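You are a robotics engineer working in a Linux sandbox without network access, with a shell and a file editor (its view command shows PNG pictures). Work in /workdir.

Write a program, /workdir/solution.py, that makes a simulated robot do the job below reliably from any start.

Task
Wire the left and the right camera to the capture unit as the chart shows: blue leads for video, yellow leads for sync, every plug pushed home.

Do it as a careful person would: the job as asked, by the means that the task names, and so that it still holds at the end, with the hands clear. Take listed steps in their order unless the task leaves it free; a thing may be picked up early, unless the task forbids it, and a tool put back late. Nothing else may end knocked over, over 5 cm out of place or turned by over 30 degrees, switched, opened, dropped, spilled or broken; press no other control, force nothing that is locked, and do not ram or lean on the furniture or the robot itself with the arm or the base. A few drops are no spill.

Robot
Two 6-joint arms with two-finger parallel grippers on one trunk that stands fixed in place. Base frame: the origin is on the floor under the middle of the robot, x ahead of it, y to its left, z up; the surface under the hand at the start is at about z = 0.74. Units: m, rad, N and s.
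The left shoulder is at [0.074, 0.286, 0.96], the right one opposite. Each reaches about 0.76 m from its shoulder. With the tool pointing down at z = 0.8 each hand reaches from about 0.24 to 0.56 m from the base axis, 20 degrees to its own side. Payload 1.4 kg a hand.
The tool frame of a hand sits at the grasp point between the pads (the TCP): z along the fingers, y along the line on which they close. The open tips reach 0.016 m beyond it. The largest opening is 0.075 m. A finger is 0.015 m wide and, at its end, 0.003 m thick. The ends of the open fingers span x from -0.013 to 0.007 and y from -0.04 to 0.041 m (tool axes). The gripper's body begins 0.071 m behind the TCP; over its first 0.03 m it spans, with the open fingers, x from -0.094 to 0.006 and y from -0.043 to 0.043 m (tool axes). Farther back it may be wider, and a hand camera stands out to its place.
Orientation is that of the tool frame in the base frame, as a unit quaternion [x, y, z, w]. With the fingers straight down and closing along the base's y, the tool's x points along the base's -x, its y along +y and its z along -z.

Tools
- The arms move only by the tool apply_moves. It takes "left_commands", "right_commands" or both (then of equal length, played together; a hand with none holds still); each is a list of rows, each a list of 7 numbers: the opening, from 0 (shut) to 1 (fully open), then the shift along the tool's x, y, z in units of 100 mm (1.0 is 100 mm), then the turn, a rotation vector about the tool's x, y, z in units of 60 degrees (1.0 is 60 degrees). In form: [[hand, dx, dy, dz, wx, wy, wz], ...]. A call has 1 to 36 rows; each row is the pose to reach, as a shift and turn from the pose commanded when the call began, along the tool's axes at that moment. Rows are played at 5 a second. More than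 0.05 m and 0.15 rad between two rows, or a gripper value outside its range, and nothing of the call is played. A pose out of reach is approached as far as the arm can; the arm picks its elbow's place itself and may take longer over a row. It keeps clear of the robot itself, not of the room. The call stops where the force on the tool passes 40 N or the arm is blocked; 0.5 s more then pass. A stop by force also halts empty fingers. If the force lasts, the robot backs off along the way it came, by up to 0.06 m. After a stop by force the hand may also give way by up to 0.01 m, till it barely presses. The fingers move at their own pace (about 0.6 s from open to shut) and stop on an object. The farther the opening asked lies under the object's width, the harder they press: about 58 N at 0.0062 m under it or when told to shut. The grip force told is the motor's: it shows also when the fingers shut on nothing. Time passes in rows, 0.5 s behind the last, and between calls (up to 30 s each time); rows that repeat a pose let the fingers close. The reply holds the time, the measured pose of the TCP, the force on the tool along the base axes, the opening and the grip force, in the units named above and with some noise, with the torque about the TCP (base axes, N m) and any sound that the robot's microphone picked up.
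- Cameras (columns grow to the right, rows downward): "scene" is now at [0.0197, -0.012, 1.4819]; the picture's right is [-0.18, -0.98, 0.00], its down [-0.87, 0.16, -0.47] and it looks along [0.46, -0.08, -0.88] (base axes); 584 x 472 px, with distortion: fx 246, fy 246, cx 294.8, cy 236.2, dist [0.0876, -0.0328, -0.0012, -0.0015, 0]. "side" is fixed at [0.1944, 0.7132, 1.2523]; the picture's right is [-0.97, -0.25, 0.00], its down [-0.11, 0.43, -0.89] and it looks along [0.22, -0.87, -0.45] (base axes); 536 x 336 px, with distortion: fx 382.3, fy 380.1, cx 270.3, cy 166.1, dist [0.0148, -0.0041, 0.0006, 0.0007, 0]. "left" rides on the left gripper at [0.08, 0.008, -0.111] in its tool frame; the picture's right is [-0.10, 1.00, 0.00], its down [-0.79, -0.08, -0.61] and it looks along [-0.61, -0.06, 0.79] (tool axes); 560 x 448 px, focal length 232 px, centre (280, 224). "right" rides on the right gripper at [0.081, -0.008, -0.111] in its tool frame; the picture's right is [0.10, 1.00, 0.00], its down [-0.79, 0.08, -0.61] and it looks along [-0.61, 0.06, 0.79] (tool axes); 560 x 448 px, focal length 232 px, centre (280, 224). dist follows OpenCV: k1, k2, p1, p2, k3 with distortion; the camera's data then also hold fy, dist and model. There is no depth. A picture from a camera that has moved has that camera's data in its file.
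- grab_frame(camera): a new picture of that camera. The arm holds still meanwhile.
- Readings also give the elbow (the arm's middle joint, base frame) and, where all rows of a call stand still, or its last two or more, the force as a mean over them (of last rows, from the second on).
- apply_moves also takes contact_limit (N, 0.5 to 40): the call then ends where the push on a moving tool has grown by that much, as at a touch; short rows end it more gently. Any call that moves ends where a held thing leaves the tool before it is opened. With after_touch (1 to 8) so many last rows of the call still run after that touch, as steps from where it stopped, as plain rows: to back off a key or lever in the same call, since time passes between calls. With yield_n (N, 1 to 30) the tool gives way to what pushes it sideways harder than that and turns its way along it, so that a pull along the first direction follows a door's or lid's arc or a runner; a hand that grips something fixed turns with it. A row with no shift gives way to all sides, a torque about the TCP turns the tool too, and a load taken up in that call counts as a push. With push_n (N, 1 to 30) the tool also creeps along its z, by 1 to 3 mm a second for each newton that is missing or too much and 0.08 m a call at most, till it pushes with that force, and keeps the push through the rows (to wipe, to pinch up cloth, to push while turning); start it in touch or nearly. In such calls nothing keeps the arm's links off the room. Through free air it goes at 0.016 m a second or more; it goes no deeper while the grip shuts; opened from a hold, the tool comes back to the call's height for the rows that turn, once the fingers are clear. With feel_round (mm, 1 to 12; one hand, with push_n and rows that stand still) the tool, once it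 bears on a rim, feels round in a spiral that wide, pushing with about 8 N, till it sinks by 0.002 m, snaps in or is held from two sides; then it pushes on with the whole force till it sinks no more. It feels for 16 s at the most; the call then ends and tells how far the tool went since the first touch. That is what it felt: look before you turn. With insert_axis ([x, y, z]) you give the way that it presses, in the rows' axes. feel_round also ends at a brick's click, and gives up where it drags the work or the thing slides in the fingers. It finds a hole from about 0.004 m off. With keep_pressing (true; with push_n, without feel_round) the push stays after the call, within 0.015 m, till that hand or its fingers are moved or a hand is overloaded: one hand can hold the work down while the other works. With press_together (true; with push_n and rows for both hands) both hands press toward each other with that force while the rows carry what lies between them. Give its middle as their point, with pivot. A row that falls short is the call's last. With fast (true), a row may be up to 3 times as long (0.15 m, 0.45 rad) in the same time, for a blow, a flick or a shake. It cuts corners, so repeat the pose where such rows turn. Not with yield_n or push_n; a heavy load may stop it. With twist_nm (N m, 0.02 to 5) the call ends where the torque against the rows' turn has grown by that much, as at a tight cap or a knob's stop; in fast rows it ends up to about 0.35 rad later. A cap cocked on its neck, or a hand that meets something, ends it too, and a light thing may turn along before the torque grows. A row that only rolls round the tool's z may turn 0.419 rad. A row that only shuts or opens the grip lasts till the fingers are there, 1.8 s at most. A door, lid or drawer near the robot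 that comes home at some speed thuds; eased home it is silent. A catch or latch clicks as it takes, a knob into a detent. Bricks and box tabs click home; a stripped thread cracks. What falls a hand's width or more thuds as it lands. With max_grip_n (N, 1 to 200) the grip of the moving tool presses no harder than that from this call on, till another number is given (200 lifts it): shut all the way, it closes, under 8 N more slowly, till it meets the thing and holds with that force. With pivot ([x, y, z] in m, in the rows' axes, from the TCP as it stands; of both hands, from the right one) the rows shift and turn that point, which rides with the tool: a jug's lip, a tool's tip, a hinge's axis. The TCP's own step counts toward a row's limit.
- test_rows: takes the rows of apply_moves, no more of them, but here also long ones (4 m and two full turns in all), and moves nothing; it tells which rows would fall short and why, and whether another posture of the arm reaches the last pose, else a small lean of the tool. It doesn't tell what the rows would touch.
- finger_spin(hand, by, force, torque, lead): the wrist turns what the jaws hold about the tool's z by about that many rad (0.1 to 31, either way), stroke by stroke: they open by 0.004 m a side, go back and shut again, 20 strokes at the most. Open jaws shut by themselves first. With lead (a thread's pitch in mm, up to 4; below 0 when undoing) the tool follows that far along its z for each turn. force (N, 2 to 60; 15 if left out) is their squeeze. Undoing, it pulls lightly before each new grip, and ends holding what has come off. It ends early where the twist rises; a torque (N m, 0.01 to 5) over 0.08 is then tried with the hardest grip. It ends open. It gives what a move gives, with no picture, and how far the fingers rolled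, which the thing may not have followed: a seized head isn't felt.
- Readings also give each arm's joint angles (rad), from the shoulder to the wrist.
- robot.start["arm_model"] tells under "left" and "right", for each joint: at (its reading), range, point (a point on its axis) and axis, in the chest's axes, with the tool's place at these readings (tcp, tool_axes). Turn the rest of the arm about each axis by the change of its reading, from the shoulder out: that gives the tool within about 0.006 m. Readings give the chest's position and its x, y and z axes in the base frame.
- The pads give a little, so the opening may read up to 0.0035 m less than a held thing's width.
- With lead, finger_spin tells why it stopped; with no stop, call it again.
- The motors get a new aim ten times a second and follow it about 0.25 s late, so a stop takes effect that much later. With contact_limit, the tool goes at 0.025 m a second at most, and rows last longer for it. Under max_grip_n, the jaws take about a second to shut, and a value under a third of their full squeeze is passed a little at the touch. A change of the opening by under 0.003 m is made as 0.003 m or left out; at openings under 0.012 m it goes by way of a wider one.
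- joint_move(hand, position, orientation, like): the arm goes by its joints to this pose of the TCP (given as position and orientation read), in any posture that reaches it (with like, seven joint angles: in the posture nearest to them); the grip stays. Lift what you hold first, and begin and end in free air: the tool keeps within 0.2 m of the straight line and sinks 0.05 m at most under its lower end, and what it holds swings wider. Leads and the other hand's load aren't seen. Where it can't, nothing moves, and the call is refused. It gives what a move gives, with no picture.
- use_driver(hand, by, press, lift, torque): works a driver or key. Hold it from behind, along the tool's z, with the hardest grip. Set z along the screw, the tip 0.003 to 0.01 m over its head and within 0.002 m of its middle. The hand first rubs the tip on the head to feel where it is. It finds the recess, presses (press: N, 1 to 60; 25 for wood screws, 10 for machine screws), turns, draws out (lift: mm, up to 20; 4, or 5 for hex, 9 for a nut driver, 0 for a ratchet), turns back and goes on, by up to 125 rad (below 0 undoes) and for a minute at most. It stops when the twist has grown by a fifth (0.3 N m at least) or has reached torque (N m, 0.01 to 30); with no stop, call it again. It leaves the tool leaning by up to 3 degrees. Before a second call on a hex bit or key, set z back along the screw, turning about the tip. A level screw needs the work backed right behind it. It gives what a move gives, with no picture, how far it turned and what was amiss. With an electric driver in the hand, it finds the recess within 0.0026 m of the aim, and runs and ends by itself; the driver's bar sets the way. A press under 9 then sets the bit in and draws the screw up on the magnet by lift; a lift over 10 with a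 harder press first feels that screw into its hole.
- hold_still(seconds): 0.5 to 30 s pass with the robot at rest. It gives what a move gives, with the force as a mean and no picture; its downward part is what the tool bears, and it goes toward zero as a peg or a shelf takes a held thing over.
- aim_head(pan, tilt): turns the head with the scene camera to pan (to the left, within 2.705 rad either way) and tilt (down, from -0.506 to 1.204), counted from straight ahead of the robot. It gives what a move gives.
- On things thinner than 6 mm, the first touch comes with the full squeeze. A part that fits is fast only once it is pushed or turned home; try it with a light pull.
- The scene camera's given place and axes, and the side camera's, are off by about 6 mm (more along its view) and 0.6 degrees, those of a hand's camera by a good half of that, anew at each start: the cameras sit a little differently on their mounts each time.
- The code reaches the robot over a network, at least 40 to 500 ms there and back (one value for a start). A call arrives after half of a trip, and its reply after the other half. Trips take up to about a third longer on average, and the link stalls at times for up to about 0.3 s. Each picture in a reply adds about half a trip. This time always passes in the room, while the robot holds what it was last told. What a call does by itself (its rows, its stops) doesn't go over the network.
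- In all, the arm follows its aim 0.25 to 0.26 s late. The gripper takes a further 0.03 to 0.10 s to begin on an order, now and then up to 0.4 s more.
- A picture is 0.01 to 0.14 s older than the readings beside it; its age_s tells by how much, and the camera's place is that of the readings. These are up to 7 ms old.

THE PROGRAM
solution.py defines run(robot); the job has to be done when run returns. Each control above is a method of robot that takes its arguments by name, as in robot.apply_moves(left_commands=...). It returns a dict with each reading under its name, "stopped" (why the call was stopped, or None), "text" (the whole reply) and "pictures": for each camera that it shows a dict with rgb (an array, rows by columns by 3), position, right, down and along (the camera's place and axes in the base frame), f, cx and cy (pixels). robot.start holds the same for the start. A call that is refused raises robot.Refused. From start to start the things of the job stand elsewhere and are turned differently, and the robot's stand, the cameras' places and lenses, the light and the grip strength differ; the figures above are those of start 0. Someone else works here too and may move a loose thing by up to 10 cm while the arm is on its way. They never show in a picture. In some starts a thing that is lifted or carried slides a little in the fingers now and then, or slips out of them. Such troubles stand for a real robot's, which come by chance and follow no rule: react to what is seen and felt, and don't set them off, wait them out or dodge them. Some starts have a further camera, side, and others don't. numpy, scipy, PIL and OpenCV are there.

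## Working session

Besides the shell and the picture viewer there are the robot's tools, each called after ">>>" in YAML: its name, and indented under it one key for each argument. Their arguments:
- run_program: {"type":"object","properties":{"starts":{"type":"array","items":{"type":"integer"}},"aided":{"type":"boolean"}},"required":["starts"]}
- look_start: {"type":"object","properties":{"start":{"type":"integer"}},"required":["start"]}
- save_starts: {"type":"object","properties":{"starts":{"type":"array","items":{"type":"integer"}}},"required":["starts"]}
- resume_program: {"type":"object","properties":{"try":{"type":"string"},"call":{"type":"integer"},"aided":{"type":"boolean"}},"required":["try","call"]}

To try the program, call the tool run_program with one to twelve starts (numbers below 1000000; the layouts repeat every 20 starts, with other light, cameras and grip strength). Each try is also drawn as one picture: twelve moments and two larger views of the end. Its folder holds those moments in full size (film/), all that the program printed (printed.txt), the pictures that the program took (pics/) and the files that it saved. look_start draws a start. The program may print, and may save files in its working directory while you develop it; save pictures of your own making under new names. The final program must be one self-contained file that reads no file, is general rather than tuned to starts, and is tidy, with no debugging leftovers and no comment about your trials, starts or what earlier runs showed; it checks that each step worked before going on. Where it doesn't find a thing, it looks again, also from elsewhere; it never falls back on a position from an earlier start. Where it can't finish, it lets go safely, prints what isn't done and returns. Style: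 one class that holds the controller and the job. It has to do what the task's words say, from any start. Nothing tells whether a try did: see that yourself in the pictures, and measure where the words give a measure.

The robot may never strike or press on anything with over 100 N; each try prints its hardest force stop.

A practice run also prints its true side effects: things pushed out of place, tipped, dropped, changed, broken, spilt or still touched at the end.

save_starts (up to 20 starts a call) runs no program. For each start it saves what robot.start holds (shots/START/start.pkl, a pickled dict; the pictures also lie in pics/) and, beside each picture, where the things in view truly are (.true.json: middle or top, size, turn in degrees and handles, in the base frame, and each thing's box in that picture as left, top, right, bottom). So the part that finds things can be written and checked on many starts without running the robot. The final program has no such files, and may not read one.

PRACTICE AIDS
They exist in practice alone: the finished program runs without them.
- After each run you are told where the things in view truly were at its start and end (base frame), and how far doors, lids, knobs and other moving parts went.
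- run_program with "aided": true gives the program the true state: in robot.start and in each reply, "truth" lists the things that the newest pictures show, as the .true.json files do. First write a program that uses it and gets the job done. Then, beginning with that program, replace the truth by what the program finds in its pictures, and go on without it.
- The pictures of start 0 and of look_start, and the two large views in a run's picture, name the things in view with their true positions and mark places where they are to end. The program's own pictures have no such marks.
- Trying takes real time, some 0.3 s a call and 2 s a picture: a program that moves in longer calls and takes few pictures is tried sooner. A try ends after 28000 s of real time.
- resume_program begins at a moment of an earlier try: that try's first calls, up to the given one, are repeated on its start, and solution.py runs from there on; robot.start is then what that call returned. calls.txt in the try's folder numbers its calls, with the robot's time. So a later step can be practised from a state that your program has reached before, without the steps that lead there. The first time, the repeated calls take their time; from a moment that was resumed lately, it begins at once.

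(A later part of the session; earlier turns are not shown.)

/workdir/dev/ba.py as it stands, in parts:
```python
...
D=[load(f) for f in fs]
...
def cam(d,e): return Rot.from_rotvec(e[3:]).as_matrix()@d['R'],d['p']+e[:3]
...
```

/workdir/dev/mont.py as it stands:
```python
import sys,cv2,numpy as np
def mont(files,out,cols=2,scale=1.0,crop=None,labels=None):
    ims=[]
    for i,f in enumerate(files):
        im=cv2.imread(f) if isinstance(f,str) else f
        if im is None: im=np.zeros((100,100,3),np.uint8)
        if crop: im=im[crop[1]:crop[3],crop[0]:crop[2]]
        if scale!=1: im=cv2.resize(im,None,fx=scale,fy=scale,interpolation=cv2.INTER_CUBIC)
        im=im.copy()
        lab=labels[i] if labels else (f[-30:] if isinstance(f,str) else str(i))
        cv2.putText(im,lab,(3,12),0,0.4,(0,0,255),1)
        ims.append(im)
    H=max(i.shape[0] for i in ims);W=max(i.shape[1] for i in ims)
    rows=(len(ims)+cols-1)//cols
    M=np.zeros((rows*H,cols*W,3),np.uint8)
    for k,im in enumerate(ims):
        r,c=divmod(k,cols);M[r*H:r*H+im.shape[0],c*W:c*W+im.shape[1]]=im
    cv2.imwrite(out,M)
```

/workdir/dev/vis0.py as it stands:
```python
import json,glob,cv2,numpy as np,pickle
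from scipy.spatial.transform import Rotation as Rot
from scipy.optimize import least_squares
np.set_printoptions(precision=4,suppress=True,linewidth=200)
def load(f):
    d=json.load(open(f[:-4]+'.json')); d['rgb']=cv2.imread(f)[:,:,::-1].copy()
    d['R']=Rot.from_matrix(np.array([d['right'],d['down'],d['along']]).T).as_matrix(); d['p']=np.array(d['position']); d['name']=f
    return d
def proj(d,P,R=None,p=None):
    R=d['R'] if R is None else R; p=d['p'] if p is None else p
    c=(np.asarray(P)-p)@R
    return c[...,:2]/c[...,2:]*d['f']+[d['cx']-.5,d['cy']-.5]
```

>>> run_program:
  starts: [0]

```text
start 0: the program ran to its end; ended at 55 s after 26 calls; force stops 0; side effects: none; picture: runs/004_start0/film.png
truly, at the start (base frame, m): video lead middle [0.243, -0.04, 0.743]; video plug middle [0.263, 0.208, 0.747], turned -5.0 degrees; video plug middle [0.222, -0.288, 0.747], turned 175.0 degrees; sync lead middle [0.395, -0.036, 0.743]; sync plug middle [0.367, 0.223, 0.747], turned 4.0 degrees; sync plug middle [0.423, -0.295, 0.747], turned -175.0 degrees; video lead middle [0.325, -0.03, 0.743]; video plug middle [0.333, 0.219, 0.747], turned -2.0 degrees; video plug middle [0.316, -0.278, 0.747], turned 178.0 degrees; sync lead middle [0.401, -0.11, 0.746]; sync plug middle [0.411, 0.151, 0.747], turned 177.0 degrees; sync plug middle [0.401, -0.371, 0.747], turned 1.0 degrees
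truly, at the end (base frame, m): video lead middle [0.243, -0.04, 0.743]; video plug middle [0.263, 0.208, 0.747], turned -5.0 degrees; video plug middle [0.222, -0.288, 0.747], turned 175.0 degrees; sync lead middle [0.395, -0.036, 0.743]; sync plug middle [0.367, 0.223, 0.747], turned 4.0 degrees; sync plug middle [0.423, -0.295, 0.747], turned -175.0 degrees; video lead middle [0.325, -0.03, 0.743]; video plug middle [0.333, 0.219, 0.747], turned -2.0 degrees; video plug middle [0.316, -0.278, 0.747], turned 178.0 degrees; sync lead middle [0.401, -0.11, 0.746]; sync plug middle [0.411, 0.151, 0.747], turned 177.0 degrees; sync plug middle [0.401, -0.371, 0.747], turned 1.0 degrees; wiring chart middle [0.742, -0.11, 0.873], turned -83.0 degrees
1   0.785] p [ 0.4517 -0.1111  0.7871] rot [-2.3  6.2  0.3] F [-16.7, -2.0, 9.4] [-0.13, -0.93, -0.26] dq [  -1.  -36.  110. -187.   17.   -1.]
apply_moves 1.1s t 27.7 stopped None []
  cmd [ 0.44  -0.11   0.785] p [ 0.4527 -0.1095  0.7873] rot [-1.4  4.5  0.3] F [-4.9, 2.0, 8.5] [-0.23, -0.63, -0.16] dq [  22.  -69.  160. -165.   28.   20.]
apply_moves 1.3s t 29.1 stopped stopped in row 2 (right hand): the force on the tool changed by as much as was asked; the commanded pose now lies on the row's line, as far along as the tool got []
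  cmd [ 0.44  -0.11   0.785] p [ 0.4513 -0.1086  0.7879] rot [-1.3  4.6  0.5] F [-1.2, -0.2, 2.5] [-0.07, -0.22, -0.01] dq [  20.  -68.  162. -170.   29.   20.]
['time: 29.1', "right joints allow a turn about the tool's z of: [1.571, -2.618]", "stopped in row 2 (right hand): the force on the tool changed by as much as was asked; the commanded pose now lies on the row's line, as far along as the tool got"]
hold_still 1.3s t 30.8 stopped None []
  cmd [ 0.44  -0.11   0.785] p [ 0.4512 -0.1085  0.7879] rot [-1.3  4.6  0.5] F [-0.4, -0.5, 1.4] [-0.01, -0.11, -0.04] dq [  20.  -68.  162. -170.   29.   20.]
apply_moves 1.8s t 32.0 stopped None []
  cmd [ 0.44  -0.11   0.785] p [ 0.4163 -0.114   0.7786] rot [-2.4  7.3  1. ] F [4.0, 1.1, -1.3] [-0.04, 0.07, 0.04] dq [  -8.  -20.   41. -153.   28.   -1.]
['time: 32.0', "right joints allow a turn about the tool's z of: [1.571, -2.618]"]
joint_move 1.1s t 32.9 stopped None []
apply_moves 1.3s t 34.1 stopped None []
  cmd [ 0.465 -0.11   0.785] p [ 0.4565 -0.1066  0.79  ] rot [ 0.8  0.1 -0. ] F [-8.0, -2.2, 3.3] [-0.03, -0.25, -0.1] dq [-11.  31. -31.   3.   7. -16.]
apply_moves 16.6s t 51.6 stopped None []
  cmd [ 0.465 -0.11   0.785] p [ 0.4515 -0.1127  0.7926] rot [-6.8  8.2  1.4] F [-13.4, -6.4, 5.0] [0.33, -0.55, 0.12] dq [ -24.  -56.  176. -299.  -35.   14.]
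['time: 51.6', "right joints allow a turn about the tool's z of: [1.571, -2.443]", 'the right tool went since the first touch: [-0.0055, -0.0067, 0.0041]']
hold_still 1.8s t 53.3 stopped None []
  cmd [ 0.465 -0.11   0.785] p [ 0.4516 -0.113   0.7927] rot [-7.1  8.2  1.3] F [-13.6, -6.3, 5.4] [0.36, -0.53, 0.11] dq [ -24.  -56.  178. -300.  -39.   15.]
apply_moves 0.7s t 54.4 stopped None []
  cmd [ 0.465 -0.11   0.785] p [ 0.4505 -0.1039  0.7874] rot [-5.6  3.7  1.1] F [1.9, 1.7, 2.1] [0.09, -0.16, 0.13] dq [ -50.  -26.   84. -163.  -63.   -7.]
['time: 54.4', "right joints allow a turn about the tool's z of: [1.571, -2.618]"]
```

```bash
cd /workdir; cut -c1-330 runs/004_start0/printed.txt
```

```text
joint_move 1.6s t 1.5 stopped None []
joint_move 1.4s t 2.7 stopped None []
apply_moves 1.4s t 4.1 stopped None []
  cmd [ 0.44  -0.11   0.785] p [ 0.4355 -0.1081  0.7933] rot [-0.   1.3  0.9] F [0.3, 0.9, 2.3] [-0.05, 0.12, 0.08] dq [ -4.  21.  13. -52.  17.   7.]
grab_frame 1.3s t None stopped None ['right']
apply_moves 1.5s t 5.9 stopped None []
  cmd [ 0.46  -0.11   0.785] p [ 0.4562 -0.1069  0.7899] rot [ 0.8 -0.3 -0. ] F [-4.6, -1.4, 2.1] [0.04, -0.01, -0.01] dq [ -6.  24. -19.   5.   6. -11.]
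apply_moves 2.4s t 7.4 stopped None []
  cmd [ 0.47  -0.11   0.785] p [ 0.4562 -0.1077  0.7899] rot [0. 1. 0.] F [-9.6, -2.0, 4.5] [-0.05, -0.37, -0.14] dq [-16.  36. -32. -24.   1. -19.]
apply_moves 1.5s t 9.0 stopped None []
  cmd [ 0.48  -0.11   0.785] p [ 0.4551 -0.1093  0.79  ] rot [-1.   3.1  0.3] F [-12.5, -2.2, 6.3] [-0.05, -0.62, -0.17] dq [-25.  45. -38. -71.  -2. -23.]
apply_moves 1.6s t 10.5 stopped None []
  cmd [ 0.49  -0.11   0.785] p [ 0.4537 -0.1104  0.7901] rot [-2.   5.4  0.3] F [-15.5, -2.2, 8.6] [-0.07, -0.83, -0.25] dq [ -32.   53.  -38. -119.    2.  -31.]
apply_moves 1.9s t 12.0 stopped None []
  cmd [ 0.5   -0.11   0.785] p [ 0.4527 -0.1114  0.7906] rot [-2.4  7.6  0.5] F [-18.8, -2.6, 10.2] [-0.11, -1.02, -0.3] dq [ -39.   62.  -43. -163.    9.  -34.]
apply_moves 2.4s t 13.6 stopped None []
  cmd [ 0.515 -0.11   0.785] p [ 0.4507 -0.1125  0.7913] rot [-3.2 11.3  0.8] F [-22.3, -2.6, 14.0] [-0.15, -1.26, -0.33] dq [ -44.   68.  -44. -236.   24.  -42.]
apply_moves 1.4s t 15.1 stopped None []
  cmd [ 0.53  -0.11   0.785] p [ 0.4488 -0.1133  0.7924] rot [-3.7 14.8  1. ] F [-24.8, -2.4, 15.0] [-0.16, -1.44, -0.4] dq [ -51.   79.  -54. -295.   38.  -50.]
apply_moves 1.6s t 16.8 stopped None []
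  cmd [ 0.5   -0.11   0.785] p [ 0.4504 -0.1111  0.7923] rot [-2.3 11.   1.4] F [-10.7, 1.2, 16.4] [-0.22, -1.08, -0.23] dq [ -28.   37.   17. -246.   45.  -20.]
apply_moves 1.8s t 18.5 stopped None []
  cmd [ 0.47  -0.11   0.785] p [ 0.4532 -0.1095  0.7887] rot [-1.1  4.1  1.3] F [-4.5, 2.1, 8.8] [-0.22, -0.52, -0.11] dq [ -10.   15.   17. -104.   20.    2.]
apply_moves 2.1s t 20.1 stopped None []
  cmd [ 0.44  -0.11   0.785] p [ 0.4332 -0.116   0.7715] rot [-1.   3.   0.7] F [3.6, 0.4, -1.3] [0.0, 0.09, 0.05] dq [ 10. -34.  10. -26.  19.  16.]
apply_moves 0.8s t 21.2 stopped None []
  cmd [ 0.46  -0.11   0.785] p [ 0.4543 -0.1078  0.7858] rot [0.5 0.3 0.4] F [-3.7, -1.8, 0.9] [0.02, -0.21, -0.04] dq [ -8.  15. -19.   3.   8.  -4.]
apply_moves 3.5s t 24.9 stopped None []
  cmd [ 0.46  -0.11   0.785] p [ 0.4517 -0.1111  0.7871] rot [-2.3  6.1  0.3] F [-16.8, -2.9, 8.9] [-0.1, -0.9, -0.27] dq [  -1.  -36.  110. -186.   17.   -1.]
['time: 24.9', "right joints allow a turn about the tool's z of: [1.571, -2.443]"]
hold_still 1.9s t 26.6 stopped None []
  cmd [ 0.46  -0.11   0.785] p [ 0.4517 -0.1111  0.7871] rot [-2.3  6.2  0.3] F [-16.7, -2.0, 9.4] [-0.13, -0.93, -0.26] dq [  -1.  -36.  110. -187.   17.   -1.]
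apply_moves 1.1s t 27.7 stopped None []
  cmd [ 0.44  -0.11   0.785] p [ 0.4527 -0.1095  0.7873] rot [-1.4  4.5  0.3] F [-4.9, 2.0, 8.5] [-0.23, -0.63, -0.16] dq [  22.  -69.  160. -165.   28.   20.]
apply_moves 1.3s t 29.1 stopped stopped in row 2 (right hand): the force on the tool changed by as much as was asked; the commanded pose now lies on the row's line, as far along as the tool got []
  cmd [ 0.44  -0.11   0.785] p [ 0.4513 -0.1086  0.7879] rot [-1.3  4.6  0.5] F [-1.2, -0.2, 2.5] [-0.07, -0.22, -0.01] dq [  20.  -68.  162. -170.   29.   20.]
['time: 29.1', "right joints allow a turn about the tool's z of: [1.571, -2.618]", "stopped in row 2 (right hand): the force on the tool changed by as much as was asked; the commanded pose now lies on the row's line, as far along as the tool got"]
hold_still 1.3s t 30.8 stopped None []
  cmd [ 0.44  -0.11   0.785] p [ 0.4512 -0.1085  0.7879] rot [-1.3  4.6  0.5] F [-0.4, -0.5, 1.4] [-0.01, -0.11, -0.04] dq [  20.  -68.  162. -170.   29.   20.]
apply_moves 1.8s t 32.0 stopped None []
  cmd [ 0.44  -0.11   0.785] p [ 0.4163 -0.114   0.7786] rot [-2.4  7.3  1. ] F [4.0, 1.1, -1.3] [-0.04, 0.07, 0.04] dq [  -8.  -20.   41. -153.   28.   -1.]
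['time: 32.0', "right joints allow a turn about the tool's z of: [1.571, -2.618]"]
joint_move 1.1s t 32.9 stopped None []
apply_moves 1.3s t 34.1 stopped None []
  cmd [ 0.465 -0.11   0.785] p [ 0.4565 -0.1066  0.79  ] rot [ 0.8  0.1 -0. ] F [-8.0, -2.2, 3.3] [-0.03, -0.25, -0.1] dq [-11.  31. -31.   3.   7. -16.]
apply_moves 16.6s t 51.6 stopped None []
  cmd [ 0.465 -0.11   0.785] p [ 0.4515 -0.1127  0.7926] rot [-6.8  8.2  1.4] F [-13.4, -6.4, 5.0] [0.33, -0.55, 0.12] dq [ -24.  -56.  176. -299.  -35.   14.]
['time: 51.6', "right joints allow a turn about the tool's z of: [1.571, -2.443]", 'the right tool went since the first touch: [-0.0055, -0.0067, 0.0041]']
hold_still 1.8s t 53.3 stopped None []
  cmd [ 0.465 -0.11   0.785] p [ 0.4516 -0.113   0.7927] rot [-7.1  8.2  1.3] F [-13.6, -6.3, 5.4] [0.36, -0.53, 0.11] dq [ -24.  -56.  178. -300.  -39.   15.]
apply_moves 0.7s t 54.4 stopped None []
  cmd [ 0.465 -0.11   0.785] p [ 0.4505 -0.1039  0.7874] rot [-5.6  3.7  1.1] F [1.9, 1.7, 2.1] [0.09, -0.16, 0.13] dq [ -50.  -26.   84. -163.  -63.   -7.]
['time: 54.4', "right joints allow a turn about the tool's z of: [1.571, -2.618]"]
```

```bash
cd /workdir/dev; cat > a5.py <<'E'
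from vis0 import *
from mont import mont
ims=[]
for i in (18,2,17):
    st=pickle.load(open(f'../shots/{i}/start.pkl','rb'));d=st['pictures']['scene'];h='left'
    R=Rot.from_quat(st[h+'_orientation']).as_matrix();p=np.array(st[h+'_position']);sc=4000
    Xg,Zg=np.meshgrid(np.arange(-.11,.03,1/sc),np.arange(-.13,.03,1/sc))
    P=p+np.stack([Xg,Xg*0+.039,Zg],-1)@R.T
    Rc=np.array([d['right'],d['down'],d['along']]);c=(P-d['position'])@Rc.T
    uv=cv2.projectPoints(c.reshape(-1,3),np.zeros(3),np.zeros(3),np.array([[d['f'],0,d['cx']-.5],[0,d['fy'],d['cy']-.5],[0,0,1]]),d['dist'])[0].reshape(*Xg.shape,2).astype(np.float32)
    im=cv2.remap(d['rgb'][:,:,::-1].copy(),uv[...,0],uv[...,1],cv2.INTER_CUBIC);im=(255*(im/255)**.6).astype(np.uint8)
    for x in np.arange(-.11,.03,.01):
        for z in np.arange(-.13,.03,.01): cv2.circle(im,(int(round((x+.11)*sc)),int(round((z+.13)*sc))),4 if abs(x)+abs(z)<1e-6 else 1,(0,0,255),-1)
    ims.append(im)
mont(ims,'../view/a.png',cols=3)
E
python3 a5.py
```

```text
(no output)
```

View /workdir/view/a.png

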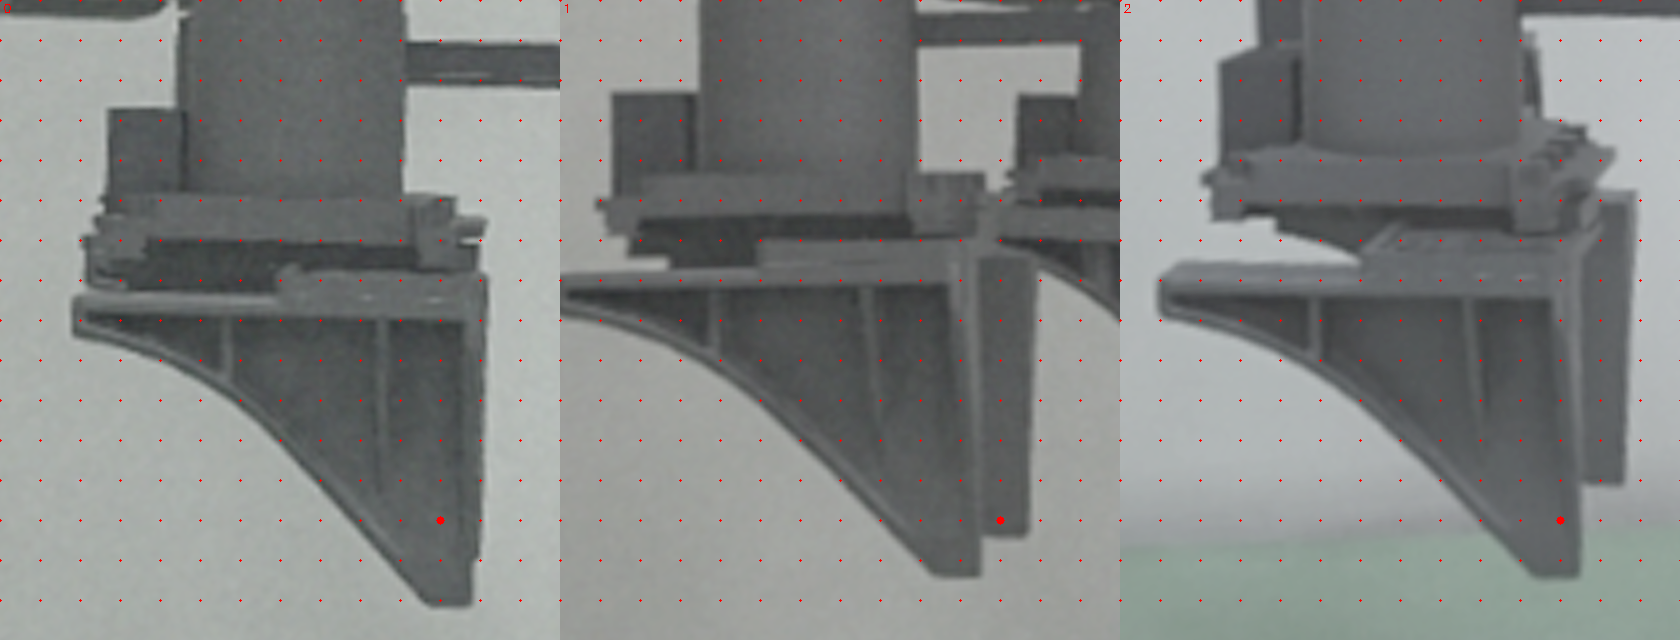

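View /workdir/runs/004_start0/film.png

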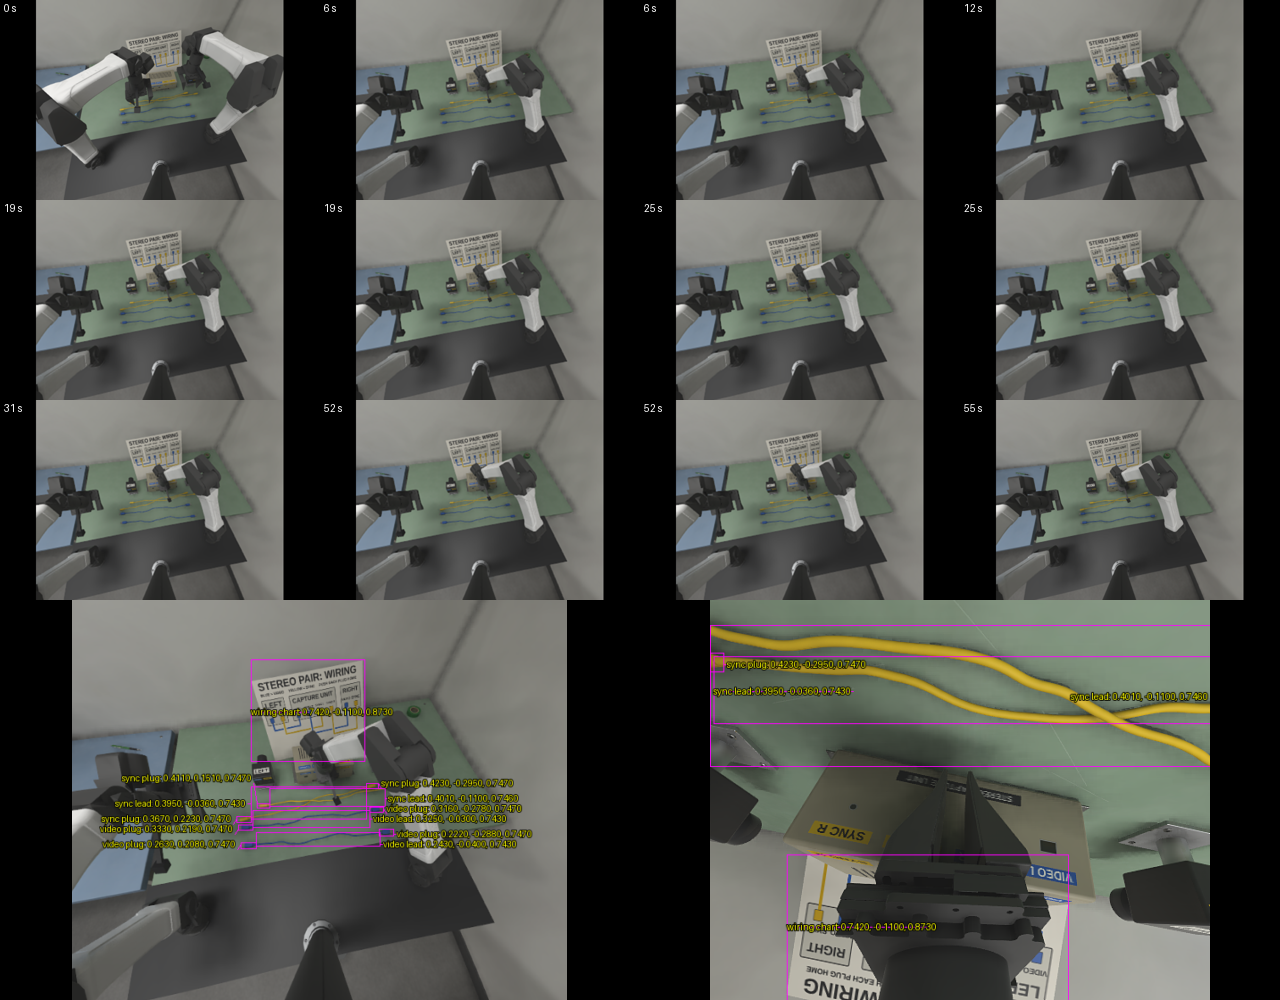

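```bash
cd /workdir/dev; cat > a6.py <<'E'
from ba import *
E,dev,p=pickle.load(open('E2.pkl','rb'))
T=[(0,(.316,-.278),-92),(0,(.333,.219),88),(1,(.423,-.295),-85),(1,(.367,.223),94),(1,(.411,.151),87),(1,(.401,-.371),-89)]
ims=[];labs=[]
for kind,c,yaw in T:
    c=np.r_[c,.747];a=np.array([np.cos(np.radians(yaw)),np.sin(np.radians(yaw)),0]);b=np.cross(Z,a);cand=[]
    for i,(d,e) in enumerate(zip(D,E)):
        R,pp=cam(d,e+[0,0,.002,0,0,0]);u=proj(d,[c+a*.04,c-a*.04,c],R,pp);v=c-pp
        if (u>5).all() and (u<[550,440]).all() and v@R[:,2]>0 and not d['m'][int(u[2,1]),int(u[2,0])]: cand.append((np.linalg.norm(v)*(1+2*abs(v@a)/np.linalg.norm(v)),i))
    for _,i in sorted(cand)[:2]:
        d=D[i];R,pp=cam(d,E[i]+[0,0,.002,0,0,0]);sc=8000;v=pp-c
        up=np.cross(v,a);up/=np.linalg.norm(up);up*=np.sign(up[2])
        A,B=np.meshgrid(np.arange(-.04,.04,1/sc),np.arange(.015,-.015,-1/sc))
        uv=proj(d,c+A[...,None]*a+B[...,None]*up,R,pp).astype(np.float32)
        im=cv2.remap(d['rgb'][:,:,::-1].copy(),uv[...,0],uv[...,1],cv2.INTER_CUBIC);im=(255*(im/255)**.7).astype(np.uint8)
        for x in np.arange(-.04,.04,.005):
            for z in np.arange(-.015,.015,.005): cv2.circle(im,(int(round((x+.04)*sc)),int(round((z+.015)*sc))),3 if abs(x)+abs(z)<1e-6 else 1,(0,0,255),-1)
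        ims.append(im);labs.append('el %.0f az %.0f'%(np.degrees(np.arctan2(v[2],abs(v@b))),np.degrees(np.arcsin(v@a/np.linalg.norm(v)))))
mont(ims,'../view/a.png',cols=2,labels=labs)
E
python3 a6.py
```

```text
(no output)
```

View /workdir/view/a.png

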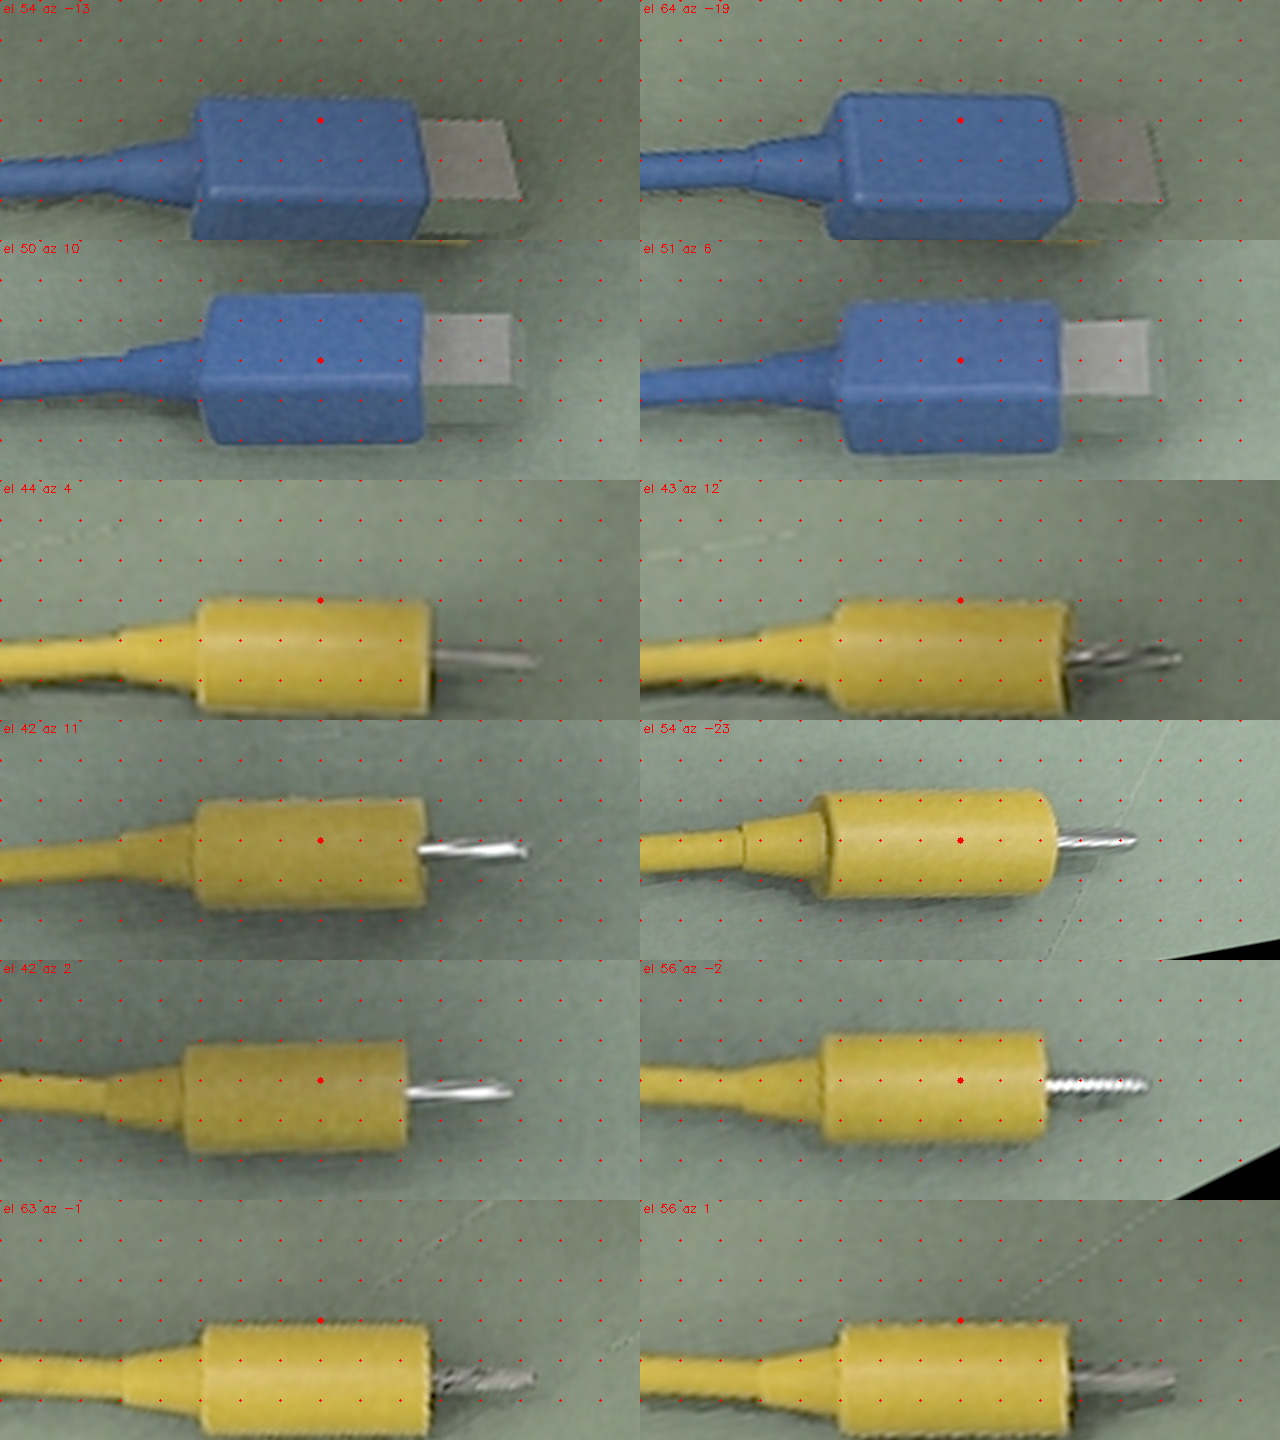

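```bash
cd /workdir/dev; cat > a7.py <<'E'
from vis0 import *
from mont import mont
ims=[]
def nominal(h):
    s=1 if h=='left' else -1
    al=np.array([-.6092,-s*.0595,.7908]);r=np.array([-s*.0975,.9952,0]);R=Rot.from_matrix(np.array([r,np.cross(al,r),al]).T).as_matrix()
    return dict(R=R,p=np.array([.080,s*.008,-.111]),f=231.8,cx=280,cy=224)
for f,h,w in(('../runs/003_start0/pics/102_left.png','left',.075),('../runs/004_start0/pics/004_right.png','right',.015)):
    f=f if 'run' not in f or '004_start' not in f else sorted(glob.glob('../runs/004_start0/pics/*right.png'))[-1]
    d=nominal(h);im=cv2.imread(f);im=(255*(im/255)**.6).astype(np.uint8);im=cv2.resize(im,None,fx=3,fy=3,interpolation=cv2.INTER_CUBIC)
    for s in(1,-1):
        for pts,c in(([(-.005,0,.016),(-.056,0,-.037),(-.095,0,-.05)],(0,0,255)),([(-.005,0,.016),(.006,0,.016),(.006,0,-.056),(.006,.025,-.056),(.006,.003,.016),(.006,0,.016)],(0,255,0))):
            P=np.array(pts);P[:,1]=s*(P[:,1]+w/2)
            cv2.polylines(im,[((proj(d,P)*3+1)*16).astype(np.int32)],False,c,1,cv2.LINE_AA,4)
    ims.append(im[540:1250,250:1430])
mont(ims,'../view/a.png',cols=1)
E
python3 a7.py
```

```text
(no output)
```

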